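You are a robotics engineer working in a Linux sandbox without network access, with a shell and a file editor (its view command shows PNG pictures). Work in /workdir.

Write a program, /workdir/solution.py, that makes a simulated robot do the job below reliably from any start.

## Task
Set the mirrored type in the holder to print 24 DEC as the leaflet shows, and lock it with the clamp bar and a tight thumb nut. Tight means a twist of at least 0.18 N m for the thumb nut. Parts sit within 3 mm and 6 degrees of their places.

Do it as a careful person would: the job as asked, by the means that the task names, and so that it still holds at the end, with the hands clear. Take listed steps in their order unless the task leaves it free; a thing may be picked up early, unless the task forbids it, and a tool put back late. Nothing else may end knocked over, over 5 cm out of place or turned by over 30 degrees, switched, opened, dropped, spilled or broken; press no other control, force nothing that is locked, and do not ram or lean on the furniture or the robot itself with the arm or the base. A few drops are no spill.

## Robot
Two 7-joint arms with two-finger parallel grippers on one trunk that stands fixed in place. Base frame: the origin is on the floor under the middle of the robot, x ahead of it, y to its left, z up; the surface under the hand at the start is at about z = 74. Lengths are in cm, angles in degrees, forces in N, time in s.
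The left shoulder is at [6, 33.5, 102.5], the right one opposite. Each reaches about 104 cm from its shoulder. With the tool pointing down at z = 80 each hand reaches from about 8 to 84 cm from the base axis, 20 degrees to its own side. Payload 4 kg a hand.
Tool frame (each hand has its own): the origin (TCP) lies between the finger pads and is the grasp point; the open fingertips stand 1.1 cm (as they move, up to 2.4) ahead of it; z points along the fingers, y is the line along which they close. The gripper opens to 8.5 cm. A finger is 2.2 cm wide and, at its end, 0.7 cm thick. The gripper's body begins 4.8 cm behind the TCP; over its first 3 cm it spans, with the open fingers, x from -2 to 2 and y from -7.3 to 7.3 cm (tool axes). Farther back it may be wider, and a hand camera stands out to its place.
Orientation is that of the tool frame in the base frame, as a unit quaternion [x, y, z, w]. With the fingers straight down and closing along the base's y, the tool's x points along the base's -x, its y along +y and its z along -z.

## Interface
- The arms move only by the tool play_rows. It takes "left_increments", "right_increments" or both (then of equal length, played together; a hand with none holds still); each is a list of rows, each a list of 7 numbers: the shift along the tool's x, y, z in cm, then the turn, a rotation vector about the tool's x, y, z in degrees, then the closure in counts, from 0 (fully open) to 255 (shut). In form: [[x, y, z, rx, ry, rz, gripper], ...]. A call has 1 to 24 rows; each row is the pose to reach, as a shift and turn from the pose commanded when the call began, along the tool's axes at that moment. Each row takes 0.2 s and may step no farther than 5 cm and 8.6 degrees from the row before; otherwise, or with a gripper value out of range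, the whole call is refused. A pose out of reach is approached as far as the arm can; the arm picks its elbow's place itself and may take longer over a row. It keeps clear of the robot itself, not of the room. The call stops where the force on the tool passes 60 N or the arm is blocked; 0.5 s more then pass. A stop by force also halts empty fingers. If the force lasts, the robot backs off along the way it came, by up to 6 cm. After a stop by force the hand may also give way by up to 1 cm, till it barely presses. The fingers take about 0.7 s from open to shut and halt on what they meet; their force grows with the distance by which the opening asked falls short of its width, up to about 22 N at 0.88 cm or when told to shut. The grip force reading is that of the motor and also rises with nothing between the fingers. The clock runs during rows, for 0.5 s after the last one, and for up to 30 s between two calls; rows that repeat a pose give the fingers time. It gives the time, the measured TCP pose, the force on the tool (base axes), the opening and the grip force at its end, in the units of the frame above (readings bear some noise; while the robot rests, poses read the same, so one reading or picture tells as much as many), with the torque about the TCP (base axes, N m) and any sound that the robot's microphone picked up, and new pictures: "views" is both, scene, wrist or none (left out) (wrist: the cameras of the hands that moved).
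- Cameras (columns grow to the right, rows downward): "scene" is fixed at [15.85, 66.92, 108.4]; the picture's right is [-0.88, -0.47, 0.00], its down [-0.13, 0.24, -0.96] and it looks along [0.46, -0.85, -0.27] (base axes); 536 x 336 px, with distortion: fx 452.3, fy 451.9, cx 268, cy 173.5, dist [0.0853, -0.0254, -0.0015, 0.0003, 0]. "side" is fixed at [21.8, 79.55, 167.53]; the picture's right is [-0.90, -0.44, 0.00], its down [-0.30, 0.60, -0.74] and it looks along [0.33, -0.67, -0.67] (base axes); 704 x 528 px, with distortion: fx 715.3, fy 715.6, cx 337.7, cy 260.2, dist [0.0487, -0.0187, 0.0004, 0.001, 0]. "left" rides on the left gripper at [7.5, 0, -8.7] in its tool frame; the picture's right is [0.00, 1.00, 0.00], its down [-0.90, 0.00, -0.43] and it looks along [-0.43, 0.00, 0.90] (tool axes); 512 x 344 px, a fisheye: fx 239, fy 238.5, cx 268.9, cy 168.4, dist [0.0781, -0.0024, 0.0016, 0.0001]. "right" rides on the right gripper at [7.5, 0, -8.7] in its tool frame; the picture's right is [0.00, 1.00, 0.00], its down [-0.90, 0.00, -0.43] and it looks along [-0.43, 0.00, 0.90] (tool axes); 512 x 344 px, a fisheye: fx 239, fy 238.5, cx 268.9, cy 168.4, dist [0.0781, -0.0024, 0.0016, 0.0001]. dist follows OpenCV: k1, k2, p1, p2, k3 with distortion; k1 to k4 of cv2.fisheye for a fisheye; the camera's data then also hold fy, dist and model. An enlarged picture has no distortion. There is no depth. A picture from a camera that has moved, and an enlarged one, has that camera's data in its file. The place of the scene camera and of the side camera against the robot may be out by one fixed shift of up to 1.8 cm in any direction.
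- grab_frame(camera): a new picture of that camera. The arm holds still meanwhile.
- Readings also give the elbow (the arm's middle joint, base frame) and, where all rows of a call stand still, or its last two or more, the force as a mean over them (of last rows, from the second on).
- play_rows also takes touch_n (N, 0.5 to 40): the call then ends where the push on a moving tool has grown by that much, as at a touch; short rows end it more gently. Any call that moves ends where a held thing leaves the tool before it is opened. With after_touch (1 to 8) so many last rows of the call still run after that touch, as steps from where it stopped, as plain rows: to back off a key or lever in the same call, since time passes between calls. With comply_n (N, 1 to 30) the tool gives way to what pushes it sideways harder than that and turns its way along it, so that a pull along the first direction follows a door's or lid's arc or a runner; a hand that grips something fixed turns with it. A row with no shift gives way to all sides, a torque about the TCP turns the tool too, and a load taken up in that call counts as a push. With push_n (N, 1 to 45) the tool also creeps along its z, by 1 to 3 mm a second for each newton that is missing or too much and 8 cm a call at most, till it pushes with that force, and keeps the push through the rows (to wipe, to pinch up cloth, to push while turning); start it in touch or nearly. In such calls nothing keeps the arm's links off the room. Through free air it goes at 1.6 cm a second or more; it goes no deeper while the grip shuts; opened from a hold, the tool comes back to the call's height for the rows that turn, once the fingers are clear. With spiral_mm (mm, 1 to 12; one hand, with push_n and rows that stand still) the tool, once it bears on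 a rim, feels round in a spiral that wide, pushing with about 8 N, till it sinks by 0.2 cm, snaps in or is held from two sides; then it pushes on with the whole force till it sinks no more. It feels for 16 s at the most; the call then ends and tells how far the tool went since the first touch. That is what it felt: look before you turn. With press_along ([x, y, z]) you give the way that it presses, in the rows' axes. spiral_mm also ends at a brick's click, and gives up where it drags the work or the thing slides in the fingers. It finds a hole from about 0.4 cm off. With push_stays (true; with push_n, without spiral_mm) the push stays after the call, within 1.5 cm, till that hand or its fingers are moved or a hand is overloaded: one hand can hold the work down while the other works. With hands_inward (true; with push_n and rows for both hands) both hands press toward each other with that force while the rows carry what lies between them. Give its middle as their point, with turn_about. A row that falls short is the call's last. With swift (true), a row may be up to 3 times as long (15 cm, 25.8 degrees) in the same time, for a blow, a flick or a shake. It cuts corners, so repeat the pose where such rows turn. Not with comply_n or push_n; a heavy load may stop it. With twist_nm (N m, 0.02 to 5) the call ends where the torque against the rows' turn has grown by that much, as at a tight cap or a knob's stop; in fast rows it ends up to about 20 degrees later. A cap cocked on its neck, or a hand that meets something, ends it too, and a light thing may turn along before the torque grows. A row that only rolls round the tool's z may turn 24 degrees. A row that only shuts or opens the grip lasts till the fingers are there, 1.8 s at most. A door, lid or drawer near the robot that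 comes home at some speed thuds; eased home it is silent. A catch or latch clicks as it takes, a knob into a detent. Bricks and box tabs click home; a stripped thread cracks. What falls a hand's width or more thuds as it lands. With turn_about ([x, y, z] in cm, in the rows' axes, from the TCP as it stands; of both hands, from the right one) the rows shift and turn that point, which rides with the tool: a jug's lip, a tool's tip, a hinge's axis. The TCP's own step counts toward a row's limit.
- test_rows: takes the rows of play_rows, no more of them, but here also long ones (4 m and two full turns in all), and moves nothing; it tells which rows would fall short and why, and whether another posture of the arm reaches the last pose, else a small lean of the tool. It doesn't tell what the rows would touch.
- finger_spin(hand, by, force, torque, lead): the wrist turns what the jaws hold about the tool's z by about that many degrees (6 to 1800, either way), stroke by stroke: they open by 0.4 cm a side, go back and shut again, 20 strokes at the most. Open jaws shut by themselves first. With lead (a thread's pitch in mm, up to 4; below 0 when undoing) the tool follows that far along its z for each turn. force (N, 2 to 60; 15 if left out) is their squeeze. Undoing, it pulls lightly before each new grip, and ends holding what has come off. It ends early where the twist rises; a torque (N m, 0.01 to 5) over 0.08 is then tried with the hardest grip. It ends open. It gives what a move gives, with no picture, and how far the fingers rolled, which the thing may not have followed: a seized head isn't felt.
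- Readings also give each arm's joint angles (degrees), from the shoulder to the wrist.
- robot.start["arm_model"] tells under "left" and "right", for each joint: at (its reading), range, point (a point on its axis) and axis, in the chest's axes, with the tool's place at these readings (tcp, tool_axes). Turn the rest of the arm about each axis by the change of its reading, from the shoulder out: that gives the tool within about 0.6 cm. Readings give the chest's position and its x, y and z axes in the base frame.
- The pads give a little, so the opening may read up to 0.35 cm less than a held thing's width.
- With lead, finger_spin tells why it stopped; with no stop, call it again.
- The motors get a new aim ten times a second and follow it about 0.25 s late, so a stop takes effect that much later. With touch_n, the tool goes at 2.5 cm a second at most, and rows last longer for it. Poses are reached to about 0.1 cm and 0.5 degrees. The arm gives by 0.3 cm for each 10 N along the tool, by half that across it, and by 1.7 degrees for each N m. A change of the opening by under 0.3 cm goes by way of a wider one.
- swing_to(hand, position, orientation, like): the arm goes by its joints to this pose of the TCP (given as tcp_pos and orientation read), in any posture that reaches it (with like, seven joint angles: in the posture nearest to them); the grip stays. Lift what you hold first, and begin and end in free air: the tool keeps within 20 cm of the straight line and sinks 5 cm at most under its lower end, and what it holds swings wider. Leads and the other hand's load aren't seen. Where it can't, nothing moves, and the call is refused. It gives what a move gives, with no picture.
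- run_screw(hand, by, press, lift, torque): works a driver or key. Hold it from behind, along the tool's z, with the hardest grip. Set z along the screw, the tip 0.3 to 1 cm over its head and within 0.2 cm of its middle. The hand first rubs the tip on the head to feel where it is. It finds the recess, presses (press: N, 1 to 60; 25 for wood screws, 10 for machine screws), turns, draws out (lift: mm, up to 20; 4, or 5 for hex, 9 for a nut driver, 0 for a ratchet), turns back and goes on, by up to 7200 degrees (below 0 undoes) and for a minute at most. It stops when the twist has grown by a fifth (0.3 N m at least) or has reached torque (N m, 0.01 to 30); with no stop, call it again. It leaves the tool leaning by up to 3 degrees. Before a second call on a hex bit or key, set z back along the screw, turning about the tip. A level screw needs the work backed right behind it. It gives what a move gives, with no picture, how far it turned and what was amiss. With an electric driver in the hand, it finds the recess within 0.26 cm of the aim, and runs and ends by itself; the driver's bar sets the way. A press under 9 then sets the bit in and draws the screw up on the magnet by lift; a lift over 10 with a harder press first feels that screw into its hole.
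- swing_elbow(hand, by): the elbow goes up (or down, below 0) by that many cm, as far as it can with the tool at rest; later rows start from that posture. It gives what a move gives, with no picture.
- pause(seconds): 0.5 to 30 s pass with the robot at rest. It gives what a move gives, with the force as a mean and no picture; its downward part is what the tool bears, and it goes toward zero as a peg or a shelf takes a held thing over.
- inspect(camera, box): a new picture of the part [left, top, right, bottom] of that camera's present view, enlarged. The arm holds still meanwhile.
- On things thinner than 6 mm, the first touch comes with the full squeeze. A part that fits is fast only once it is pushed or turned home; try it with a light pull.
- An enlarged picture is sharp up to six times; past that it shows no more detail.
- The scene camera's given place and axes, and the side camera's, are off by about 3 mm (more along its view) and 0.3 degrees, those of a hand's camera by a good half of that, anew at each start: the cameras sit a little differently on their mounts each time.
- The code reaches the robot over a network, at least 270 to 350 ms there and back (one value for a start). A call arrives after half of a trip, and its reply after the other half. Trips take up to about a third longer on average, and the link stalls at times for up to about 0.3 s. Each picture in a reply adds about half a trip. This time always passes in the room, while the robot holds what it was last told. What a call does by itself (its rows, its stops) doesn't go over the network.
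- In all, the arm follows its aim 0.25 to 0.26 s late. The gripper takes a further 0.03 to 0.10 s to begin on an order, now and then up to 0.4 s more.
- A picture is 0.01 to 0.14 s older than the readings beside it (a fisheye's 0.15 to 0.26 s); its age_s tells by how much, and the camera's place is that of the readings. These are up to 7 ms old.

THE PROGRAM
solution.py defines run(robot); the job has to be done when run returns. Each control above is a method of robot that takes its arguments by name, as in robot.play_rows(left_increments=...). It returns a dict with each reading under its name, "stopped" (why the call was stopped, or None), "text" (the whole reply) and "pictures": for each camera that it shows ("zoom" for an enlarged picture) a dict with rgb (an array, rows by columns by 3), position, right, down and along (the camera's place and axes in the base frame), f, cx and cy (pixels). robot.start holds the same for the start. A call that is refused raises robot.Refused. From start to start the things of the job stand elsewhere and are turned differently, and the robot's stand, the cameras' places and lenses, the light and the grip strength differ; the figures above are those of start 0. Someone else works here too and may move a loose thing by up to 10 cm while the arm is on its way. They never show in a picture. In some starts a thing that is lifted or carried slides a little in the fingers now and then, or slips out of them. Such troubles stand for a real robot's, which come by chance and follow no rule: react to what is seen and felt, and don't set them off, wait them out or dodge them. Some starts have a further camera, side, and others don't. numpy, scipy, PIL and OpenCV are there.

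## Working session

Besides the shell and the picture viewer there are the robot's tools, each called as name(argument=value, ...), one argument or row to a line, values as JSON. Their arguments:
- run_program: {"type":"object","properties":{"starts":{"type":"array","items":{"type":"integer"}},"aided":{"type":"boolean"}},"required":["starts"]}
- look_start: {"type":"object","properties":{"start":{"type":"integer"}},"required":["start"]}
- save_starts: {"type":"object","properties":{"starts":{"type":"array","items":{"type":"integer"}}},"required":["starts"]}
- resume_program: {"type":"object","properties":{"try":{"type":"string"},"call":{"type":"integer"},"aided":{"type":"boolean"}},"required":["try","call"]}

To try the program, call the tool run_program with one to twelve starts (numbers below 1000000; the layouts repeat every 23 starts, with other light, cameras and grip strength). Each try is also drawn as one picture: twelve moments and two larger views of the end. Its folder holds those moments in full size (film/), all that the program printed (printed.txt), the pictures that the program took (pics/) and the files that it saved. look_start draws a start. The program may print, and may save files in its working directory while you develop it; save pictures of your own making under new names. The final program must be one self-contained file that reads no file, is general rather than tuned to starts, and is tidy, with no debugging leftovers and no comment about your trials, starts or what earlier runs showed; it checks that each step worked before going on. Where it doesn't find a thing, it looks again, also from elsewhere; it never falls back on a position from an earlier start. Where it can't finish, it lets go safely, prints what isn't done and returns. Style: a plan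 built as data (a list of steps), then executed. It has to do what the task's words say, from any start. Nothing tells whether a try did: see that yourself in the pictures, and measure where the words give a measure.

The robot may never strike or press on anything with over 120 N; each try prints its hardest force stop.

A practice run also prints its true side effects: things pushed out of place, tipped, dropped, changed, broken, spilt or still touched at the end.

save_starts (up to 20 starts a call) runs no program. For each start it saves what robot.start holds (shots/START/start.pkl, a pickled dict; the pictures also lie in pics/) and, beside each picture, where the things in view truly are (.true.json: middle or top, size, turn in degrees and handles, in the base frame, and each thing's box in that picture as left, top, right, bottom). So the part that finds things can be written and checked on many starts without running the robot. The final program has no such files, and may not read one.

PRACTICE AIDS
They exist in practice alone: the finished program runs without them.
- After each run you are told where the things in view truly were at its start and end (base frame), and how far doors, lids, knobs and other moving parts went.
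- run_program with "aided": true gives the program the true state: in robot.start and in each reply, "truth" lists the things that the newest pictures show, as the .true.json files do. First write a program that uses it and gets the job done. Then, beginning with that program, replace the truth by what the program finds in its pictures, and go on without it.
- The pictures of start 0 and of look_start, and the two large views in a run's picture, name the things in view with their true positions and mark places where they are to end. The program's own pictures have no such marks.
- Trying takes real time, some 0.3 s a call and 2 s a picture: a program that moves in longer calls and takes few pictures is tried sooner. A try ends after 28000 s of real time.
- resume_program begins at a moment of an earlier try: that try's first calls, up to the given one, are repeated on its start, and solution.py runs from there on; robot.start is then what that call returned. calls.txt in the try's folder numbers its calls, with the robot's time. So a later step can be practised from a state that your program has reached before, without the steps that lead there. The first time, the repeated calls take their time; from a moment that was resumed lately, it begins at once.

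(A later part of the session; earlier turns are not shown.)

run_program(
  starts=[195,196,197,198,199,200,201,203,204,205,206],
)

```text
start 195: the program ran to its end; ended at 800 s after 356 calls; force stops 0; side effects: none; picture: runs/042_start195/film.png
truly, at the start (base frame, cm): letter c block middle [51.8, 3.8, 75.5], turned 93.0 degrees; letter d block middle [60.2, 29.5, 76.1], turned 141.0 degrees; letter e block middle [51.3, 23.4, 75.5], turned 83.0 degrees; figure two block middle [49.6, -11.6, 75.9], turned -61.0 degrees; blank spacer middle [71.3, -0.9, 75.2], turned -41.0 degrees; figure four block middle [49.5, -19.2, 75.9], turned 86.0 degrees; clamp bar middle [70.5, 19.9, 74.5], turned -86.0 degrees; thumb nut middle [46.9, 9.1, 75.3], turned 34.0 degrees; letter a block middle [55.3, 31.5, 76.1], turned -88.0 degrees; figure six block middle [61.9, -15.5, 76.1], turned -85.0 degrees; figure five block middle [55.3, -6.5, 76.1], turned -87.0 degrees; letter n block middle [55.3, 43.5, 76.1], turned -87.0 degrees
truly, at the end (base frame, cm): letter c block middle [58.8, 17.9, 77.1], turned -90.0 degrees; letter d block middle [58.8, 13.5, 77.1], turned -90.0 degrees; letter e block middle [58.8, 15.7, 77.1], turned -90.0 degrees; figure two block middle [58.8, 6.9, 77.1], turned -90.0 degrees; blank spacer middle [58.8, 11.3, 76.8], turned -90.0 degrees; figure four block middle [58.8, 9.1, 77.1], turned -90.0 degrees; clamp bar middle [61.7, 12.5, 77.1], turned 90.0 degrees; thumb nut middle [61.7, 12.5, 79.0], turned 57.0 degrees; letter n block middle [55.3, 43.5, 76.1], turned -87.0 degrees; letter a block middle [55.3, 31.5, 76.1], turned -88.0 degrees; figure six block middle [61.9, -15.5, 76.1], turned -85.0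 degrees; figure five block middle [55.3, -6.5, 76.1], turned -87.0 degrees
Could not lay on the clamp bar: bar slipped out of the fingers.
Done: the type is set and locked.

start 196: the program ran to its end; ended at 861 s after 394 calls; force stops 0; side effects: none; picture: runs/042_start196/film.png
truly, at the start (base frame, cm): letter c block middle [56.3, -1.1, 75.5], turned 143.0 degrees; letter d block middle [44.2, 30.2, 75.5], turned -172.0 degrees; letter e block middle [56.8, 8.6, 75.5], turned -120.0 degrees; figure two block middle [79.4, -2.5, 75.5], turned 8.0 degrees; blank spacer middle [76.7, -15.6, 75.2], turned 42.0 degrees; figure four block middle [61.8, -21.6, 76.1], turned 89.0 degrees; clamp bar middle [75.7, 13.3, 74.5], turned 74.0 degrees; thumb nut middle [54.6, -6.3, 75.3], turned -63.0 degrees; letter a block middle [60.3, 21.5, 76.1], turned -88.0 degrees; letter n block middle [60.3, 33.5, 76.1], turned -87.0 degrees; figure five block middle [60.3, -16.5, 76.1], turned -87.0 degrees; figure six block middle [66.9, -25.5, 76.1], turned -85.0 degrees
truly, at the end (base frame, cm): letter c block middle [63.8, 8.0, 77.1], turned -90.0 degrees; letter d block middle [63.8, 3.5, 77.1], turned -90.0 degrees; letter e block middle [63.8, 5.7, 77.1], turned -90.0 degrees; figure two block middle [63.8, -3.1, 77.1], turned -90.0 degrees; blank spacer middle [63.8, 1.3, 76.8], turned -90.0 degrees; figure four block middle [63.8, -0.9, 77.1], turned -90.0 degrees; clamp bar middle [66.7, 2.5, 77.1], turned -91.0 degrees; thumb nut middle [66.7, 2.5, 79.0], turned -2.0 degrees; letter n block middle [60.3, 33.5, 76.1], turned -87.0 degrees; letter a block middle [60.3, 21.5, 76.1], turned -88.0 degrees; figure six block middle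 [66.9, -25.5, 76.1], turned -85.0 degrees; figure five block middle [60.3, -16.5, 76.1], turned -87.0 degrees
Could not set the spacer in the holder: the fingers did not close on spacer.
Done: the type is set and locked.

start 197: the program ran to its end; ended at 903 s after 401 calls; force stops 0; side effects: none; picture: runs/042_start197/film.png
truly, at the start (base frame, cm): letter c block middle [58.3, 6.6, 75.5], turned -78.0 degrees; letter d block middle [73.2, 30.6, 75.1], turned -56.0 degrees; letter e block middle [56.2, 0.0, 75.5], turned 149.0 degrees; figure two block middle [49.2, -37.0, 75.5], turned -175.0 degrees; blank spacer middle [71.7, -24.3, 75.6], turned 136.0 degrees; figure four block middle [55.5, -27.0, 76.1], turned 30.0 degrees; clamp bar middle [75.6, -6.4, 74.5], turned 134.0 degrees; thumb nut middle [69.1, 7.3, 75.3], turned 25.0 degrees; figure five block middle [60.3, -21.5, 76.1], turned -87.0 degrees; figure six block middle [66.9, -30.5, 76.1], turned -85.0 degrees; letter a block middle [60.3, 16.5, 76.1], turned -88.0 degrees; letter n block middle [60.3, 28.5, 76.1], turned -87.0 degrees
truly, at the end (base frame, cm): letter c block middle [63.8, 3.0, 77.1], turned -90.0 degrees; letter d block middle [63.9, -1.5, 77.1], turned -90.0 degrees; letter e block middle [63.8, 0.7, 77.1], turned -90.0 degrees; figure two block middle [63.8, -8.1, 77.1], turned -90.0 degrees; blank spacer middle [63.8, -3.7, 76.8], turned -90.0 degrees; figure four block middle [63.8, -5.9, 77.1], turned -90.0 degrees; clamp bar middle [66.7, -2.5, 77.1], turned 90.0 degrees; thumb nut middle [66.7, -2.5, 79.0], turned 29.0 degrees; letter n block middle [60.3, 28.5, 76.1], turned -87.0 degrees; figure five block middle [60.3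, -21.5, 76.1], turned -87.0 degrees; figure six block middle [66.9, -30.5, 76.1], turned -85.0 degrees; letter a block middle [60.3, 16.5, 76.1], turned -88.0 degrees
Could not set the D in the holder: the left arm stopped on its way: stopped in row 9 (left hand): the held thing left the tool; the commanded pose is now the measured one.
Done: the type is set and locked.

start 198: the program ran to its end; ended at 757 s after 316 calls; force stops 0; side effects: none; picture: runs/042_start198/film.png
truly, at the start (base frame, cm): letter c block middle [65.5, 9.0, 75.5], turned 23.0 degrees; letter d block middle [48.2, 9.7, 75.5], turned 57.0 degrees; letter e block middle [54.4, -13.9, 75.5], turned -142.0 degrees; figure two block middle [70.5, -38.2, 75.5], turned -136.0 degrees; blank spacer middle [43.0, -14.7, 75.2], turned 162.0 degrees; figure four block middle [71.8, -6.0, 75.5], turned 121.0 degrees; clamp bar middle [46.9, -2.7, 74.5], turned 157.0 degrees; thumb nut middle [70.1, -12.2, 75.3], turned 28.0 degrees; letter a block middle [55.3, 16.5, 76.1], turned -88.0 degrees; figure five block middle [55.3, -21.5, 76.1], turned -87.0 degrees; figure six block middle [61.9, -30.5, 76.1], turned -85.0 degrees; letter n block middle [55.3, 28.5, 76.1], turned -87.0 degrees
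truly, at the end (base frame, cm): letter c block middle [58.8, 2.9, 77.1], turned -90.0 degrees; letter d block middle [58.8, -1.5, 77.1], turned -90.0 degrees; letter e block middle [58.8, 0.7, 77.1], turned -90.0 degrees; figure two block middle [58.8, -8.1, 77.1], turned -90.0 degrees; blank spacer middle [58.8, -3.7, 76.8], turned -90.0 degrees; figure four block middle [58.8, -5.9, 77.1], turned -90.0 degrees; clamp bar middle [61.7, -2.5, 77.1], turned 90.0 degrees; thumb nut middle [61.7, -2.5, 79.0], turned -97.0 degrees; letter n block middle [55.3, 28.5, 76.1], turned -87.0 degrees; figure six block middle [61.9, -30.5, 76.1], turned -85.0 degrees; figure five block middle [55.3, -21.5, 76.1], turned -87.0 degrees; letter a block middle [55.3, 16.5, 76.1], turned -88.0 degrees
Done: the type is set and locked.

start 199: the program ran to its end; ended at 1025 s after 465 calls; force stops 0; side effects: none; picture: runs/042_start199/film.png
truly, at the start (base frame, cm): letter c block middle [78.2, 30.4, 75.1], turned -156.0 degrees; letter d block middle [51.9, -0.1, 75.5], turned 92.0 degrees; letter e block middle [59.4, -3.5, 75.5], turned -78.0 degrees; figure two block middle [45.5, -6.8, 75.5], turned 41.0 degrees; blank spacer middle [59.5, -37.8, 75.5], turned 80.0 degrees; figure four block middle [60.9, -9.0, 75.5], turned 19.0 degrees; clamp bar middle [81.2, -18.5, 74.5], turned -70.0 degrees; thumb nut middle [76.8, -29.7, 75.3], turned 120.0 degrees; letter a block middle [65.3, 16.5, 76.1], turned -88.0 degrees; letter n block middle [65.3, 28.5, 76.1], turned -87.0 degrees; figure five block middle [65.3, -21.5, 76.1], turned -87.0 degrees; figure six block middle [71.9, -30.5, 76.1], turned -85.0 degrees
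truly, at the end (base frame, cm): letter c block middle [68.8, 3.1, 77.1], turned -90.0 degrees; letter d block middle [68.8, -1.3, 77.1], turned -90.0 degrees; letter e block middle [68.8, 0.9, 77.1], turned -90.0 degrees; figure two block middle [68.8, -7.9, 77.1], turned -90.0 degrees; blank spacer middle [68.8, -3.5, 76.8], turned -90.0 degrees; figure four block middle [68.8, -5.7, 77.1], turned -90.0 degrees; clamp bar middle [71.7, -2.6, 77.1], turned 90.0 degrees; thumb nut middle [71.7, -2.5, 79.0], turned 150.0 degrees; letter n block middle [65.3, 28.5, 76.1], turned -87.0 degrees; figure five block middle [65.3, -21.5, 76.1], turned -87.0 degrees; figure six block middle [71.9, -30.5, 76.1], turned -85.0 degrees; letter a block middle [65.3, 16.5, 76.1], turned -88.0 degrees
Could not set the C in the holder: the left arm stopped on its way: stopped in row 15 (left hand): the held thing left the tool; the commanded pose is now the measured one.
Could not lay on the clamp bar: the left arm stopped on its way: stopped in row 9 (left hand): the held thing left the tool; the commanded pose is now the measured one.
Could not lay on the clamp bar: the right arm stopped on its way: stopped in row 19 (right hand): the held thing left the tool; the commanded pose is now the measured one.
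Done: the type is set and locked.

start 200: the program ran to its end; ended at 787 s after 330 calls; force stops 0; side effects: none; picture: runs/042_start200/film.png
truly, at the start (base frame, cm): letter c block middle [47.8, 15.5, 75.5], turned -10.0 degrees; letter d block middle [75.8, 46.7, 75.5], turned 75.0 degrees; letter e block middle [71.5, 18.9, 75.5], turned 56.0 degrees; figure two block middle [61.4, -24.2, 76.1], turned -68.0 degrees; blank spacer middle [48.1, -9.5, 75.2], turned 2.0 degrees; figure four block middle [55.7, 3.5, 75.5], turned -171.0 degrees; clamp bar middle [75.6, 8.1, 74.5], turned 91.0 degrees; thumb nut middle [76.5, -5.7, 75.3], turned -161.0 degrees; figure five block middle [60.3, -11.5, 76.1], turned -87.0 degrees; figure six block middle [66.9, -20.5, 76.1], turned -85.0 degrees; letter a block middle [60.3, 26.5, 76.1], turned -88.0 degrees; letter n block middle [60.3, 38.5, 76.1], turned -87.0 degrees
truly, at the end (base frame, cm): letter c block middle [63.8, 13.0, 77.1], turned -91.0 degrees; letter d block middle [63.8, 8.6, 77.1], turned -91.0 degrees; letter e block middle [63.8, 10.8, 77.1], turned -91.0 degrees; figure two block middle [63.8, 1.9, 77.1], turned -90.0 degrees; blank spacer middle [63.8, 6.3, 76.8], turned -90.0 degrees; figure four block middle [63.9, 4.1, 77.1], turned -90.0 degrees; clamp bar middle [66.7, 7.5, 77.1], turned -90.0 degrees; thumb nut middle [66.7, 7.5, 79.0], turned 120.0 degrees; letter n block middle [60.3, 38.5, 76.1], turned -87.0 degrees; letter a block middle [60.3, 26.5, 76.1], turned -88.0 degrees; figure six block middle [66.9, -20.5, 76.1], turned -85.0 degrees; figure five block middle [60.3, -11.5, 76.1], turned -87.0 degrees
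Done: the type is set and locked.

start 201: the program ran to its end; ended at 768 s after 325 calls; force stops 0; side effects: none; picture: runs/042_start201/film.png
truly, at the start (base frame, cm): letter c block middle [52.4, 14.1, 75.5], turned -148.0 degrees; letter d block middle [72.9, 10.4, 75.5], turned 148.0 degrees; letter e block middle [64.6, 20.2, 75.1], turned 150.0 degrees; figure two block middle [42.2, -21.3, 75.5], turned -72.0 degrees; blank spacer middle [49.6, -9.5, 75.6], turned -162.0 degrees; figure four block middle [67.0, -7.0, 75.5], turned -127.0 degrees; clamp bar middle [44.6, 7.0, 74.5], turned -105.0 degrees; thumb nut middle [68.1, 7.8, 75.3], turned -173.0 degrees; figure five block middle [55.3, -11.5, 76.1], turned -87.0 degrees; figure six block middle [61.9, -20.5, 76.1], turned -85.0 degrees; letter a block middle [55.3, 26.5, 76.1], turned -88.0 degrees; letter n block middle [55.3, 38.5, 76.1], turned -87.0 degrees
truly, at the end (base frame, cm): letter c block middle [58.8, 12.9, 77.1], turned -90.0 degrees; letter d block middle [58.8, 8.5, 77.1], turned -90.0 degrees; letter e block middle [58.8, 10.7, 77.1], turned -90.0 degrees; figure two block middle [58.8, 1.9, 77.1], turned -90.0 degrees; blank spacer middle [58.8, 6.3, 76.8], turned -90.0 degrees; figure four block middle [58.8, 4.1, 77.1], turned -90.0 degrees; clamp bar middle [61.7, 7.5, 77.1], turned 90.0 degrees; thumb nut middle [61.7, 7.5, 79.0], turned 27.0 degrees; letter n block middle [55.3, 38.5, 76.1], turned -87.0 degrees; letter a block middle [55.3, 26.5, 76.1], turned -88.0 degrees; figure six block middle [61.9, -20.5, 76.1], turned -85.0 degrees; figure five block middle [55.3, -11.5, 76.1], turned -87.0 degrees
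Done: the type is set and locked.

start 203: the program ran to its end; ended at 776 s after 332 calls; force stops 0; side effects: none; picture: runs/042_start203/film.png
truly, at the start (base frame, cm): letter c block middle [64.5, 23.7, 75.5], turned 8.0 degrees; letter d block middle [70.0, 35.6, 75.5], turned 140.0 degrees; letter e block middle [49.0, 14.8, 75.5], turned 86.0 degrees; figure two block middle [41.5, 1.3, 75.5], turned -167.0 degrees; blank spacer middle [74.4, 6.0, 75.2], turned 68.0 degrees; figure four block middle [69.1, -10.7, 75.5], turned 138.0 degrees; clamp bar middle [70.6, 19.6, 74.5], turned -83.0 degrees; thumb nut middle [66.9, 5.6, 75.3], turned 22.0 degrees; figure five block middle [55.3, -6.5, 76.1], turned -87.0 degrees; letter a block middle [55.3, 31.5, 76.1], turned -88.0 degrees; letter n block middle [55.3, 43.5, 76.1], turned -87.0 degrees; figure six block middle [61.9, -15.5, 76.1], turned -85.0 degrees
truly, at the end (base frame, cm): letter c block middle [58.8, 18.1, 77.1], turned -90.0 degrees; letter d block middle [58.8, 13.5, 77.1], turned -90.0 degrees; letter e block middle [58.8, 15.8, 77.1], turned -90.0 degrees; figure two block middle [58.8, 6.9, 77.1], turned -90.0 degrees; blank spacer middle [58.9, 11.3, 76.8], turned -90.0 degrees; figure four block middle [58.8, 9.1, 77.1], turned -90.0 degrees; clamp bar middle [61.7, 12.5, 77.1], turned -90.0 degrees; thumb nut middle [61.7, 12.5, 79.0], turned 30.0 degrees; letter n block middle [55.3, 43.5, 76.1], turned -87.0 degrees; letter a block middle [55.3, 31.5, 76.1], turned -88.0 degrees; figure six block middle [61.9, -15.5, 76.1], turned -85.0 degrees; figure five block middle [55.3, -6.5, 76.1], turned -87.0 degrees
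Done: the type is set and locked.

start 204: the program ran to its end; ended at 748 s after 317 calls; force stops 0; side effects: none; picture: runs/042_start204/film.png
truly, at the start (base frame, cm): letter c block middle [43.1, 7.5, 75.5], turned 15.0 degrees; letter d block middle [51.2, 21.4, 76.1], turned -1.0 degrees; letter e block middle [77.9, 20.6, 75.5], turned 33.0 degrees; figure two block middle [50.3, -42.6, 75.5], turned -160.0 degrees; blank spacer middle [46.8, -33.2, 75.2], turned -66.0 degrees; figure four block middle [49.3, -6.1, 75.5], turned 170.0 degrees; clamp bar middle [70.4, -22.8, 74.5], turned 102.0 degrees; thumb nut middle [49.9, -0.7, 75.3], turned 62.0 degrees; figure five block middle [55.3, -21.5, 76.1], turned -87.0 degrees; letter a block middle [55.3, 16.5, 76.1], turned -88.0 degrees; letter n block middle [55.3, 28.5, 76.1], turned -87.0 degrees; figure six block middle [61.9, -30.5, 76.1], turned -85.0 degrees
truly, at the end (base frame, cm): letter c block middle [58.8, 2.9, 77.1], turned -90.0 degrees; letter d block middle [58.8, -1.5, 77.1], turned -90.0 degrees; letter e block middle [58.8, 0.7, 77.1], turned -90.0 degrees; figure two block middle [58.8, -8.1, 77.1], turned -90.0 degrees; blank spacer middle [58.8, -3.7, 76.8], turned -90.0 degrees; figure four block middle [58.8, -5.9, 77.1], turned -90.0 degrees; clamp bar middle [61.7, -2.5, 77.1], turned -90.0 degrees; thumb nut middle [61.7, -2.5, 79.0], turned 152.0 degrees; letter n block middle [55.3, 28.5, 76.1], turned -87.0 degrees; figure six block middle [61.9, -30.5, 76.1], turned -85.0 degrees; figure five block middle [55.3, -21.5, 76.1], turned -87.0 degrees; letter a block middle [55.3, 16.5, 76.1], turned -88.0 degrees
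Done: the type is set and locked.

start 205: the program ran to its end; ended at 717 s after 305 calls; force stops 0; side effects: none; picture: runs/042_start205/film.png
truly, at the start (base frame, cm): letter c block middle [72.3, 41.6, 75.5], turned -148.0 degrees; letter d block middle [71.4, 33.2, 75.5], turned 113.0 degrees; letter e block middle [79.0, 30.3, 75.5], turned 163.0 degrees; figure two block middle [51.9, -34.7, 75.5], turned -138.0 degrees; blank spacer middle [36.0, -23.7, 75.2], turned 167.0 degrees; figure four block middle [54.1, -0.3, 75.5], turned 79.0 degrees; clamp bar middle [43.3, 11.2, 74.5], turned 155.0 degrees; thumb nut middle [47.8, 20.7, 75.3], turned 158.0 degrees; letter a block middle [55.3, 26.5, 76.1], turned -88.0 degrees; letter n block middle [55.3, 38.5, 76.1], turned -87.0 degrees; figure five block middle [55.3, -11.5, 76.1], turned -87.0 degrees; figure six block middle [61.9, -20.5, 76.1], turned -85.0 degrees
truly, at the end (base frame, cm): letter c block middle [58.8, 12.9, 77.1], turned -90.0 degrees; letter d block middle [58.8, 8.5, 77.1], turned -90.0 degrees; letter e block middle [58.8, 10.7, 77.1], turned -90.0 degrees; figure two block middle [58.9, 1.9, 77.1], turned -90.0 degrees; blank spacer middle [58.8, 6.3, 76.8], turned -90.0 degrees; figure four block middle [58.8, 4.1, 77.1], turned -90.0 degrees; clamp bar middle [61.7, 7.5, 77.1], turned 91.0 degrees; thumb nut middle [61.7, 7.5, 79.0], turned -178.0 degrees; letter n block middle [55.3, 38.5, 76.1], turned -87.0 degrees; letter a block middle [55.3, 26.5, 76.1], turned -88.0 degrees; figure six block middle [61.9, -20.5, 76.1], turned -85.0 degrees; figure five block middle [55.3, -11.5, 76.1], turned -87.0 degrees
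Done: the type is set and locked.

start 206: the program ran to its end; ended at 757 s after 309 calls; force stops 0; side effects: none; picture: runs/042_start206/film.png
truly, at the start (base frame, cm): letter c block middle [55.0, 7.9, 75.5], turned 34.0 degrees; letter d block middle [57.4, 18.1, 75.5], turned -82.0 degrees; letter e block middle [54.6, 32.9, 75.9], turned 107.0 degrees; figure two block middle [58.6, -23.6, 75.8], turned -162.0 degrees; blank spacer middle [52.3, -0.1, 75.2], turned 155.0 degrees; figure four block middle [66.1, -1.9, 75.9], turned -33.0 degrees; clamp bar middle [76.2, 11.2, 74.5], turned 88.0 degrees; thumb nut middle [52.0, 20.8, 75.3], turned 173.0 degrees; figure five block middle [60.3, -6.5, 76.1], turned -87.0 degrees; figure six block middle [66.9, -15.5, 76.1], turned -85.0 degrees; letter a block middle [60.3, 31.5, 76.1], turned -88.0 degrees; letter n block middle [60.3, 43.5, 76.1], turned -87.0 degrees
truly, at the end (base frame, cm): letter c block middle [63.9, 17.9, 77.1], turned -90.0 degrees; letter d block middle [63.8, 13.5, 77.1], turned -90.0 degrees; letter e block middle [63.9, 15.7, 77.1], turned -90.0 degrees; figure two block middle [63.8, 6.9, 77.1], turned -90.0 degrees; blank spacer middle [63.8, 11.3, 76.8], turned -90.0 degrees; figure four block middle [63.8, 9.1, 77.1], turned -90.0 degrees; clamp bar middle [66.7, 12.5, 77.1], turned 90.0 degrees; thumb nut middle [66.7, 12.5, 79.0], turned -2.0 degrees; letter n block middle [60.3, 43.5, 76.1], turned -87.0 degrees; letter a block middle [60.3, 31.5, 76.1], turned -88.0 degrees; figure six block middle [66.9, -15.5, 76.1], turned -85.0 degrees; figure five block middle [60.3, -6.5, 76.1], turned -87.0 degrees
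Done: the type is set and locked.
```

```bash
cd /workdir; sed -n 560,1120p solution.py
```

```text
# ---------------------------------------------------------------- arms

DOWN = turn(180 * Y)
CAMERA = shift(7.5, 0, -8.75) @ turn(-25.5 * Y) @ turn(90 * Z)
UPPER_ARM, FOREARM, WRIST_TO_TCP = 42.1, 31.4, 31.0
PARKED_JOINTS = [-8, 10, 0, 104, 0, 66, 98]
SHUT = 255
OUT_OF_REACH = "the pose is out of reach"
Posture = namedtuple("Posture", "stretch bend fold roll elbow")


def tool_turn(yaw, lean=(0, 0, 0)):
    return turn(lean) @ turn(yaw * Z) @ DOWN


def yaw_and_lean(pose):
    lean = swing(-Z, pose[:3, 2])
    level = turn(-lean) @ spin(pose) @ DOWN
    return np.degrees(np.arctan2(level[1, 0], level[0, 0])), lean


def line(start, goal, step):
    """Evenly spaced poses on the straight way from start to goal."""
    move, rotvec = (goal - start)[:3, 3], rotvec_of(goal @ inv(start))
    count = int(max(norm(move) / step, norm(rotvec) / 6)) + 1
    return [shift(start[:3, 3] + t * move) @ turn(t * rotvec) @ spin(start) for t in np.arange(1, count + 1) / count]


class Arm:
    """One arm: its moves, its grip and its camera."""

    def __init__(self, robot, side, scene):
        self.robot, self.side, self.scene = robot, side, scene
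        start = robot.start
        self.shoulder = np.add(start["chest position"], start["arm_model"][side]["point"][1])
        self.sign = np.sign(self.shoulder[1])
        self.parking = shift(42, 38 * self.sign, 100) @ tool_turn(90 * self.sign)
        self.missed = deque(maxlen=2)
        self.lens = start["pictures"][side]
        self.white = None
        self.camera_fix = np.eye(4)
        self.camera_shifts = {}
        self.closure = 0
        self.read(start)
        self.aim = self.pose

    def read(self, reply):
        self.pose = shift(reply[self.side + "_tcp_pos"])
        self.pose[:3, :3] = Rotation.from_quat(reply[self.side + "_orientation"]).as_matrix()
        self.width = reply[self.side + "_gripper_width"]
        self.joints = np.array(reply[self.side + "_joint angles"])
        self.elbow = np.array(reply[self.side + "_elbow"])
        self.force = np.array(reply.get(self.side + "_mean force", reply[self.side + "_ft_force"]))

    def posture(self, pose, elbow=None):
        """The arm at a pose, with the elbow at its highest. The fold is the tool's bend back toward the shoulder."""
        wrist = carry(pose, -WRIST_TO_TCP * Z)
        stretch, way = norm(wrist - self.shoulder), unit(wrist - self.shoulder)
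        if elbow is None:
            along = min((UPPER_ARM ** 2 - FOREARM ** 2 + stretch ** 2) / (2 * stretch), UPPER_ARM)
            elbow = self.shoulder + along * way + np.sqrt(UPPER_ARM ** 2 - along ** 2) * unit(Z - way[2] * way)
        forearm, way = unit(wrist - elbow) @ pose[:3, :3], way @ pose[:3, :3]
        fold = 90 - angle(forearm * (forearm @ way) - way, Z)
        return Posture(stretch, angle(forearm, Z), fold, np.degrees(np.arctan2(forearm[1], forearm[0])), elbow)

    def reaches(self, pose, spare=0.5):
        if any(is_near(pose, missed, 4, 20) for missed in self.missed):
            return False
        stretch, bend, fold, roll, _ = self.posture(pose)
        return 29 < stretch < UPPER_ARM + FOREARM - spare and bend < 110 and fold > 12 and abs(roll) < 150

    def outward(self, point):
        """The axis about which the tool leans to reach farther toward a point."""
        return np.cross(unit((point - self.shoulder) * [1, 1, 0]), Z)

    def rows(self, poses):
        steps = [inv(self.aim) @ pose for pose in poses]
        rows = [[*map(float, step[:3, 3]), *map(float, rotvec_of(step)), self.closure] for step in steps]
        return {self.side + "_increments": rows}

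    def play(self, poses, **how):
        """Go through the poses. Tells why the arm stopped short, or None."""
        for first in range(0, len(poses), 20):
            batch = poses[first:first + 20]
            reply = self.robot.play_rows(**self.rows(batch), **how)
            self.read(reply)
            if reply["stopped"] or not is_near(self.pose, batch[-1], 1.0, 2.5):
                level = is_near(self.pose, batch[-1], np.inf, 0.8)
                self.aim = shift(self.pose[:3, 3]) @ spin(batch[-1] if level else self.pose)
                return reply["stopped"] or OUT_OF_REACH
            self.aim = batch[-1]
        return None

    def move(self, goal, step=2.5, **how):
        return self.play(line(self.aim, goal, step), **how)

    def settle(self, goal, within):
        """In free air, take out the small error with which the arm came to a pose. Tells why it stopped, or None."""
        for _ in range(4):
            miss, rotvec = (goal - self.pose)[:3, 3], rotvec_of(goal @ inv(self.pose))
            if norm(rotvec) < 0.45:
                rotvec = 0 * rotvec
                if abs(miss[:2]).max() < within and abs(miss[2]) < 2 * within:
                    break
            stopped = self.move(shift(self.aim[:3, 3] + 0.9 * miss) @ turn(rotvec) @ spin(self.aim), 0.1, touch_n=6)
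            if stopped:
                return stopped
        self.aim = goal
        return None

    def wipe(self, offset, force):
        """Press along the tool with this force, and keep pressing while the tool shifts by the offset."""
        self.play([self.aim] * 5 + [shift(t * offset) @ self.aim for t in np.linspace(0, 1, 15)], push_n=force)

    def feel_for_hole(self):
        """Press straight down and feel round in a spiral, till what the hand holds sinks."""
        self.play([self.aim] * 2, push_n=5, spiral_mm=4, press_along=[float(-v) for v in self.aim[2, :3]])

    def open_to(self, width):
        self.closure = int(np.clip(round((8.54 - width) / 0.03365), 0, SHUT))
        return self.play([self.aim] * 2)

    def shut(self):
        self.closure = SHUT
        return self.play([self.aim] * 3)

    def lifted(self, pose, load=()):
        """The pose raised till the hand and its load clear all that stands on the table."""
        points = np.vstack([bulk.hull for bulk in hand_bulk(3.0)] + [np.reshape(load, (-1, 3))])
        return shift(0, 0, max(0, self.scene.ceiling() - carry(pose, points)[:, 2].min())) @ pose

    def route(self, start, goal, load, detour):
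        """Poses over the table from start to goal, turning the way that keeps the wrist within its range."""
        (yaw, lean), (end_yaw, end_lean) = yaw_and_lean(start), yaw_and_lean(goal)
        move, roll_now = (goal - start)[:3, 3], self.posture(self.pose, self.elbow).roll
        routes = []
        for laps in (-1, 0, 1):
            twist = (end_yaw - yaw + 180) % 360 - 180 + 360 * laps
            count = int(max((norm(move) + 3 * detour) / 3.5, (abs(twist) + norm(end_lean - lean)) / 8)) + 1
            poses = [shift(start[:3, 3] + t * move - detour * np.sin(np.pi * t) * X)
                     @ tool_turn(yaw + t * twist, lean + t * (end_lean - lean))
                     for t in np.arange(1, count + 1) / count]
            rolls = np.unwrap([roll_now] + [self.posture(pose).roll for pose in poses], period=360)
            routes.append((abs(rolls[-1]), laps, poses))
        return [self.lifted(pose, load) for pose in min(routes)[2]]

    def raise_elbow(self):
        sag = self.posture(self.pose).elbow[2] - self.elbow[2]
        if sag > 2.5:
            self.read(self.robot.swing_elbow(hand=self.side, by=min(float(sag), 30)))

    def is_wound(self):
        """Whether the parked arm's joints are far from those with which it reaches all over its side."""
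        return abs(self.joints - PARKED_JOINTS).max() > 60

    def unwind(self):
        """Rise, and go by the joints to the parking pose."""
        goal = {"position": self.parking[:3, 3].tolist(),
                "orientation": Rotation.from_matrix(self.parking[:3, :3]).as_quat().tolist()}
        for height in (26, 32, 38):
            self.move(shift(0, 0, max(0, TABLE + height - self.aim[2, 3])) @ self.aim, 0.5, touch_n=20)
            with suppress(self.robot.Refused):
                self.read(self.robot.swing_to(hand=self.side, like=PARKED_JOINTS, **goal))
                self.aim = self.pose
                return

    def picture(self, target, radius):
        """An enlarged view of what lies within the radius of a point.

        The camera's given place is steadier than the reading of the tool's, but off by a fixed shift.
        """
        sight = carry(inv(self.pose @ CAMERA), target)
        off, lens = np.radians(angle(sight, Z)), self.lens
        bent = off * (1 + sum(k * off ** (2 * i + 2) for i, k in enumerate(lens["dist"])))
        half, size = max(lens["f"] * np.arctan(radius / norm(sight)), 12), lens["rgb"].shape[1::-1]
        middle = np.clip([lens["cx"], lens["cy"]] + lens["f"] * bent * unit(sight[:2]), 0, size)
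        box = [int(v) for s in (-1, 1) for v in np.clip(middle + s * half, 0, size)]
        picture = self.robot.inspect(camera=self.side, box=box)["pictures"]["zoom"]
        given = shift(picture["position"])
        given[:3, :3] = Rotation.from_matrix(np.c_[picture["right"], picture["down"], picture["along"]]).as_matrix()
        self.camera_shifts.setdefault(given.round(2).tobytes(), (given - self.pose @ CAMERA)[:3, 3])
        given = shift(-np.mean(list(self.camera_shifts.values()), 0)) @ given
        self.pose = given @ inv(CAMERA)
        if self.white is None:
            self.white = np.median(picture["rgb"], axis=(0, 1))
        view = View(picture, given @ self.camera_fix, self.white, target)
        fingers, rest = hand_bulk(round(self.width, 1))
        view.free = 1 - view.cover(carry(self.pose, corners + 0.08 * np.sign(corners - corners.mean(0)))
                                   for corners in fingers.corners + rest.corners[:3])
        return view


# ---------------------------------------------------------------- finding things

def turns_of(rests, yaws):
    return np.array([(turn(yaw * Z) @ turn(rest))[:3, :3] for rest in rests for yaw in yaws])


UPRIGHT = [0 * Z]
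LEANING = [16 * heading(way) for way in range(0, 360, 90)]
LYING = [90 * Y, -90 * Y, 90 * X, -108 * X]
RESTING = turns_of(UPRIGHT + LEANING + LYING + [66 * X, 180 * X], range(0, 360, 12))
ALL_ROUND = [heading(137.5 * k, np.degrees(np.arccos(z))) for k, z in enumerate(np.linspace(-0.995, 0.995, 200))]
ANY_TILT = turns_of([swing(way, Z) for way in ALL_ROUND], range(0, 360, 15))
BAR_TILTS = turns_of([rotvec_of(turn(pitch * Y) @ turn(roll * X))
                      for pitch, roll in product(span(24, 8), range(-60, 91, 30))], range(0, 180, 5))
BLANK = "unread block"
PRISMS = {**{glyph: type_block(glyph) for glyph in GLYPHS}, BLANK: [BODY, FOOT], "spacer": SPACER, "nut": NUT,
          "bar": BAR, "holder": HOLDER, "mat": MAT, "leaflet": LEAFLET}
PITCH = {"bar": 0.35, "holder": 0.6, "mat": 1.2, "leaflet": 2.0}
SHAPES = {name: Shape(prisms, PITCH.get(name, 0.25)) for name, prisms in PRISMS.items()}

RELIEF = Prism(oblong(-0.8, 0.8, -1.1, 1.1), 2.8, 3.0)
BULKS = {name: Bulk([BODY, FOOT, RELIEF] if prisms[0] is BODY else prisms, PITCH.get(name, 0.4))
         for name, prisms in PRISMS.items()}

Kind = namedtuple("Kind", "names paint clues turns spread cell least")
RED = Kind([*GLYPHS, "nut"], "red", lambda view: patches(view, "red", 0, 0.3), RESTING, 0.16, 0.08, 0.45)
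GREY = Kind(["spacer"], "grey", grey_squares, RESTING, 0.85, 0.07, 0.65)
BRASS = Kind(["bar"], "brass", lambda view: patches(view, "brass", 0.8, 10),
             turns_of(UPRIGHT + [90 * X], range(0, 180, 4)), 2.4, 0.15, 0.55)
BEIGE = Kind([BLANK], "beige", lambda view: patches(view, "beige", 1.4, 3), RESTING, 0.5, 0.08, 0.45)
STEEL = Kind(["holder"], "dark", busiest_dark, turns_of(UPRIGHT, range(0, 360, 4)), 9.0, 0.2, 0.6)
NAVY = Kind(["mat"], "navy", lambda view: patches(view, "navy", 2, 100),
            turns_of(UPRIGHT, range(0, 180, 4)), 6, 0.3, 0.6)
PAPER = Kind(["leaflet"], "print", lambda view: [view.target], turns_of([63 * X], range(-120, -59, 3)), 22, 0.5, 0.55)
Thing = namedtuple("Thing", "name pose quality share")
REACHES = (0.4, 0.3, 0.2, 0.12, 0.08, 0.06)
VIEW_SLACK = np.diag([2, 2, 2, 300, 300, 300])  # two views of a thing can disagree by about a millimetre


def candidates(kind, view, point, ground):
    """A few things of this kind that may explain what the picture shows at the point."""
    guesses = []
    for name in kind.names:
        scores, poses = search(SHAPES[name], view, point, ground, kind.paint, kind.turns, kind.spread, kind.cell)
        guesses += [(score, name, pose) for score, pose in zip(scores, poses)]
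    tried, things = [], []
    for _, name, pose in sorted(guesses, key=lambda guess: -guess[0])[:80]:
        if len(tried) < 5 and all(name != n or norm(rotvec_of(pose @ inv(p))) > 40 for n, p in tried):
            tried.append((name, pose))
            shape = SHAPES[name]
            stiffness = np.diag([0, 0, 1] + [shape.radius ** 3 * 0.1] * 2 + [0])
            pose = fit(shape, pose, [view], kind.cell * np.array([4, 3, 2, 2, 1.5, 1.2, 1]), stiffness)
            things.append(Thing(name, pose, *rate(shape, pose, view, 0.6 * kind.cell)))
    return things


def recognise(kind, view, point, ground):
    return max(candidates(kind, view, point, ground), key=lambda thing: thing.quality)


def hunt(name, view, point):
    """Ways in which a part may lie near the line of sight to the point, at any tilt and on top of other things."""
    turns, spread, cell = (BAR_TILTS, 4.0, 0.25) if name == "bar" else (ANY_TILT, 1.2, 0.15)
    kind = Kind([name], PRISMS[name][0].paint, None, turns, spread, cell, 0)
    return [thing for height in (0, 1.5, 3, 4.5) for thing in candidates(kind, view, point, TABLE + height)]


def shows_face(view, pose):
    """Whether a block at this pose turns enough of its face to the camera for its glyph to be read."""
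    return angle(pose[:3, 2], view.eye - carry(pose, BODY.high * Z)) < 65


def may_bear(name, pose, views):
    """Whether no other glyph goes better with the block at this pose, in those views that show its face."""
    def score(glyph):
        return sum(rate(SHAPES[glyph], pose, view, 0.05)[0] for view in views if shows_face(view, pose))

    return score(name) >= 0.97 * max(map(score, GLYPHS))


def lookalikes(name):
    """The turns after which a part may look much the same: a block's on its base, the spacer's onto any side."""
    group = "O" if name == "spacer" else "C4" if name in GLYPHS else "C1"
    ways = Rotation.create_group(group).as_rotvec(degrees=True)
    return [shift(1.2 * Z) @ turn(way) @ shift(-1.2 * Z) for way in ways]


def middle_of(thing):
    return carry(thing.pose, SHAPES[thing.name].middle)


def corners_of(thing):
    return carry(thing.pose, BULKS[thing.name].hull)


def has_paint(thing, paint):
    return any(prism.paint == paint for prism in PRISMS[thing.name])


def gap_between(bulk, pose, other, other_pose):
    """About how far apart two bodies are; below zero if they overlap."""
    relative = inv(other_pose) @ pose
    apart = norm(carry(relative, bulk.middle) - other.middle) - bulk.radius - other.radius
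    if apart > 5:
        return apart
    return min(other.gaps(carry(relative, bulk.skin)).min(), bulk.gaps(carry(inv(relative), other.skin)).min())


class Scene:
    """What stands where on the table."""

    def __init__(self):
        self.things = []
        self.seated = set()
        self.in_doubt = False

    def get(self, name):
        return next((thing for thing in self.things if thing.name == name), None)

    def forget(self, name):
        self.things = [thing for thing in self.things if thing.name != name]
        self.seated.discard(name)

    def drop(self, old):
        self.things = [thing for thing in self.things if thing is not old]

    def clear(self, point, radius):
        """Forget the loose things round a point."""
        self.things = [thing for thing in self.things if thing.name in (*self.seated, "mat", "leaflet")
                       or norm((middle_of(thing) - point)[:2]) > radius]

    def put(self, name, pose):
        new = Thing(name, pose, 1.0, 1.0)
        self.forget(name)
        self.things = [thing for thing in self.things
                       if thing.name != BLANK or norm(middle_of(thing) - middle_of(new)) > 1.5] + [new]

    def seat(self, name, pose):
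        self.put(name, pose)
        self.seated.add(name)

    def add(self, new):
        """Take in a sighting, unless it is at odds with a better one."""
        def clashes(thing):
            apart = norm(middle_of(thing) - middle_of(new))
            if thing.name == new.name:
                return apart < {"mat": 10, BLANK: 1.5}.get(new.name, np.inf)
            return apart < 1.5 and not {thing.name, new.name} & {"mat", "holder"}

        def worth(thing):
            return thing.quality * thing.share * (0.5 if thing.name == BLANK else 1)

        if all(worth(thing) < worth(new) for thing in self.things if clashes(thing)):
            self.things = [thing for thing in self.things if not clashes(thing)] + [new]
        elif new.name in GLYPHS:
            self.add(new._replace(name=BLANK))

    def is_new(self, view, point, paint):
        """Whether a patch of this paint lies on the table, and no thing that is known well accounts for it."""
        end = view.spot(view.project(point), TABLE)
        for thing in self.things:
            if (has_paint(thing, paint) and thing.share > 0.9 or thing.name == "leaflet"
                    or paint == "grey" and thing.name != "mat"):
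                if BULKS[thing.name].hides(carry(inv(thing.pose), [end]), carry(inv(thing.pose), view.eye))[0]:
                    return False
        return 30 < point[0] < 89 and abs(point[1]) < 62

    def strays(self, view, name):
        """Where over the holder the part's paint shows most, apart from other things that are known; if it does."""
        paint, holder = PRISMS[name][0].paint, self.get("holder").pose
        heat = view.paints[PAINTS.index(paint)] * view.free
        others = [thing for thing in self.things if thing.name != name and has_paint(thing, paint)]
        heat = heat * (1 - view.cover(map(corners_of, others)))
        if paint == "grey":
            heat = heat * ramp(view.tones[..., 0], -0.6, 0.3)
        region = ((-8, 8), (-5.5, 1.8), (0, SHELF)) if paint == "grey" else ((-11, 11), (-8, 4), (0, 7))
        _, most, _, pixel = cv2.minMaxLoc(blur(heat * view.cover([carry(holder, grid(*region))]), 0.6 * view.scale))
        return [view.spot(np.array(pixel), TABLE + 3)] if most > 0.25 else []

    def is_over_holder(self, name):
        x, y, _ = carry(inv(self.get("holder").pose) @ self.get(name).pose, BULKS[name].skin).T
        return ((abs(x) < 8) & (abs(y + 1.85) < 3.7)).any()

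    def ceiling(self):
        """The height at which a hand clears all but the leaflet. A part that is in doubt may lie on top of the type."""
        tops = [corners_of(thing)[:, 2].max() for thing in self.things if thing.name != "leaflet"]
        return max(tops + [TABLE + (9 if self.in_doubt else STUD_TOP)]) + 1.2

    def ground(self, point):
        """The height on which a thing at this place most likely stands."""
        height = 0
        for thing in self.things:
            x, y, _ = carry(inv(thing.pose), point)
            if thing.name == "mat":
                height = max(height, 0.6 * ramp(max(abs(x) - 9.5, abs(y) - 7.5), 1, -1))
            elif thing.name == "holder" and abs(x) < 8 and abs(y + 2) < 3.7:
                height = max(height, FLOOR if abs(y - ROW_Y) < 1 else SHELF)
            elif thing.name == "bar" and "bar" in self.seated and abs(x) < 6.6 and abs(y) < 1.9:
                height = max(height, SHELF + 1.4)
        return TABLE + height

    def is_sunk(self, thing):
        """Whether the thing would have to be inside what it stands on."""
        return middle_of(thing)[2] < self.ground(middle_of(thing))

    def screen(self, view, name, pose):
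        """Tell the view what may hide parts of the named thing."""
        middle = carry(pose, SHAPES[name].middle)
        view.screens = [(BULKS[thing.name], thing.pose) for thing in self.things
                        if thing.name not in (name, "mat", "leaflet", BLANK) and norm(middle_of(thing) - middle) < 11]

    def track(self, name, guesses, views, stiffness=np.zeros((6, 6))):
        """The best fit of a part to the views, starting from each of the guesses. All views have to bear it out."""
        shape, fits = SHAPES[name], []
        for view in views:
            self.screen(view, name, guesses[0])
        for guess in guesses:
            pose = fit(shape, guess, views, REACHES, stiffness)
            ratings = [rate(shape, fit(shape, pose, [view], (0.12, 0.06), VIEW_SLACK), view, 0.05, 0.5)
                       for view in views]
            ratings = [(quality, share) for quality, share in ratings if share > 0.25] or [(0, 0)]
            evidence = sum(len(match_edges(shape, pose, view, 0.1).miss) for view in views) ** 0.5
            fits.append((evidence * np.mean(ratings, 0)[0], len(fits), Thing(name, pose, *min(ratings))))
        return max(fits)[2]

    def room(self, bulk, pose, but=None):
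        """The gap between a body and the nearest thing, the table included. Loose things count as a little larger."""
        gaps = [gap_between(bulk, pose, BULKS[thing.name], thing.pose) - 0.25 * (thing.name not in self.seated)
                for thing in self.things if thing.name != but]
        return min(gaps + [carry(pose, bulk.hull)[:, 2].min() - TABLE])


# ---------------------------------------------------------------- looking about

TILES = {"left": [(66, 10), (68, 38), (48, 40), (48, 12)], "right": [(66, -10), (68, -36), (48, -38), (48, -12)]}
SIGHTS = [unit(np.array([-np.tan(np.radians(down)), np.tan(np.radians(aside)), 1]))
          for down in (12, 0, 24) for aside in (0, -20, 20)]


class Lookout:
    """Moves the arms, one at a time, through free air and keeps the scene up to date."""

    def __init__(self, robot):
        self.scene = Scene()
        self.arms = {side: Arm(robot, side, self.scene) for side in ("left", "right")}
        self.arm = self.arms["right"]

    def misses_leaflet(self, pose, width=8.5, margin=2.0):
        leaflet = self.scene.get("leaflet")
        return not leaflet or all(gap_between(bulk, pose, BULKS["leaflet"], leaflet.pose) > margin
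                                  for bulk in hand_bulk(width))

    def travel(self, arm, goal, load=()):
        """Go up, over the table and down to the goal. The load is given as points in the tool frame."""
        start = arm.lifted(arm.aim, load)
        for detour in (0, 5, 10, 16):
            poses = arm.route(start, goal, load, detour)
            if all(self.misses_leaflet(pose, round(arm.width, 1), 0.8) for pose in poses[:-2]):
                break
        else:
            raise Mishap("the leaflet is in the way")
        stopped = arm.play(line(arm.aim, start, 1.5) + poses + line(poses[-1], goal, 1.0))
        if stopped == OUT_OF_REACH:
            arm.missed.append(goal)
            arm.unwind()
        if stopped:
            raise Mishap(f"the {arm.side} arm stopped on its way: {stopped}")
        arm.raise_elbow()

    def park(self, side):
        arm = self.arms[side]
        self.travel(arm, arm.parking)
        if arm.is_wound():
            arm.unwind()

    def use(self, side):
        """Make way for this arm."""
        if self.arm is not self.arms[side]:
            self.park("left" if side == "right" else "right")
            self.arm = self.arms[side]
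            self.arm.raise_elbow()
        return self.arm

    def look(self, target, distance, radius, way=Z, yaw=None):
        """A view of the target from about this distance and way, with the tool at about this yaw if one is given."""
        arm, target = self.arm, np.array(target, float)
        wish, effort = (yaw_and_lean(arm.aim)[0], 0.1) if yaw is None else (yaw, 0.5)
        choices = []
        for twist, lean, (rank, sight) in product(range(-180, 180, 20), (0, 14, 28, 42), enumerate(SIGHTS)):
            tool = tool_turn(wish + twist, lean * arm.outward(target))
            back = -tool[:3, :3] @ sight
            pose = shift(target + distance * back) @ tool @ shift(-CAMERA[:3, 3])
            choices.append((angle(back, way) + effort * abs(twist) + 0.2 * lean + 0.7 * rank, len(choices), pose))
        for _, _, pose in sorted(choices):
            pose = arm.lifted(pose)
            if arm.reaches(pose, 1.5) and self.misses_leaflet(pose):
                self.travel(arm, pose)
                return arm.picture(target, radius)
        raise Mishap(f"the {arm.side} camera can't get near {target.round()}")

    def notice(self, view, kinds=(NAVY, RED, BRASS, BEIGE, GREY)):
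        """Add to the scene what is new in the view."""
        for kind in kinds:
            for point in kind.clues(view):
                spacer = self.scene.get("spacer")
                if kind is GREY and spacer and spacer.quality * spacer.share > 0.78:
                    break
                inside = view.shows(view.project(point + grid((-1, 1), (-1, 1), [0]))).all()
                if inside and self.scene.is_new(view, point, kind.paint):
                    thing = self.examine(kind, view, point) if kind.cell < 0.2 else recognise(kind, view, point, TABLE)
                    if thing.quality > kind.least and thing.share > 0.6:
                        self.scene.add(thing)

    def examine(self, kind, view, point):
        """The part at a point, from a closer picture if need be."""
        if kind.cell * view.scale < 2.2:
            view = self.arm.picture(point, 2.2 * SHAPES[kind.names[0]].radius ** 0.8)
            point = min(kind.clues(view), key=lambda clue: norm(clue - point), default=point)
        ground = self.scene.ground(point)
        thing = recognise(kind, view, point, ground)
        if self.scene.in_doubt and thing.name in ("nut", BLANK) and 0.25 < thing.quality < 0.6:
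            tilted = recognise(kind._replace(names=[thing.name], turns=ANY_TILT), view, point, ground)
            thing = max(thing, tilted, key=lambda thing: thing.quality)
        return thing._replace(name=BLANK) if thing.name in GLYPHS and not shows_face(view, thing.pose) else thing

    def find_leaflet(self):
        for y, way in ((4, heading(170, 60)), (-8, heading(160, 50)), (16, heading(185, 55))):
            view = self.look((86, y, 87), 44, 36, way)
            thing = recognise(PAPER, view, view.target, TABLE)
            if thing.quality > PAPER.least:
                self.scene.add(thing)
            if thing.quality > 0.8:
                break
        if not self.scene.get("leaflet"):
            raise Mishap("the leaflet is not to be seen")

    def find_holder(self):
        for x, y in ((62, 2), (64, -14), (64, 18), (48, 0), (56, -28), (56, 32)):
            self.notice(self.look((x, y, TABLE), 32, 20), [STEEL])
            if self.scene.get("holder"):
                return
        raise Mishap("the holder is not to be seen")

    def measure_holder(self):
        """Look at the holder from all round, to learn just where it is and how the camera sits on the hand."""
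        holder = self.scene.get("holder")
        middle = carry(holder.pose, (0, -2, SHELF))
        side = self.arm.sign
        views = [self.look(middle, distance, 11, heading(side * yaw + 180, lean), side * yaw) for yaw, distance, lean in
                 ((80, 17, 25), (100, 28, 0), (170, 22, 15), (250, 28, 20), (270, 17, 25))]
        known = STEEL._replace(turns=holder.pose[None, :3, :3], spread=3.0, cell=0.12)
        sightings = [recognise(known, view, middle, TABLE).pose for view in views]
        pose, fix = calibrate(SHAPES["holder"], sightings, views)
        quality = sorted(rate(SHAPES["holder"], pose, view, 0.05)[0] for view in views)[1]
        if quality < 0.5:
            raise Mishap("the holder could not be measured")
        self.arm.camera_fix = self.arm.camera_fix @ fix
        self.scene.seat("holder", (pose + holder.pose) / 2 if "holder" in self.scene.seated else pose)

    def survey(self, way=Z):
        for x, y in TILES[self.arm.side]:
            self.notice(self.look((x, y, TABLE + 1), 29, 19, way))

    def search_holder(self, name):
        """Look from three sides for a part that has fallen on the holder."""
        middle = carry(self.scene.get("holder").pose, (0, -2, SHELF))
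        views = [self.look(middle, 25, 11, way) for way in (Z, heading(135, 35), heading(225, 35))]
```

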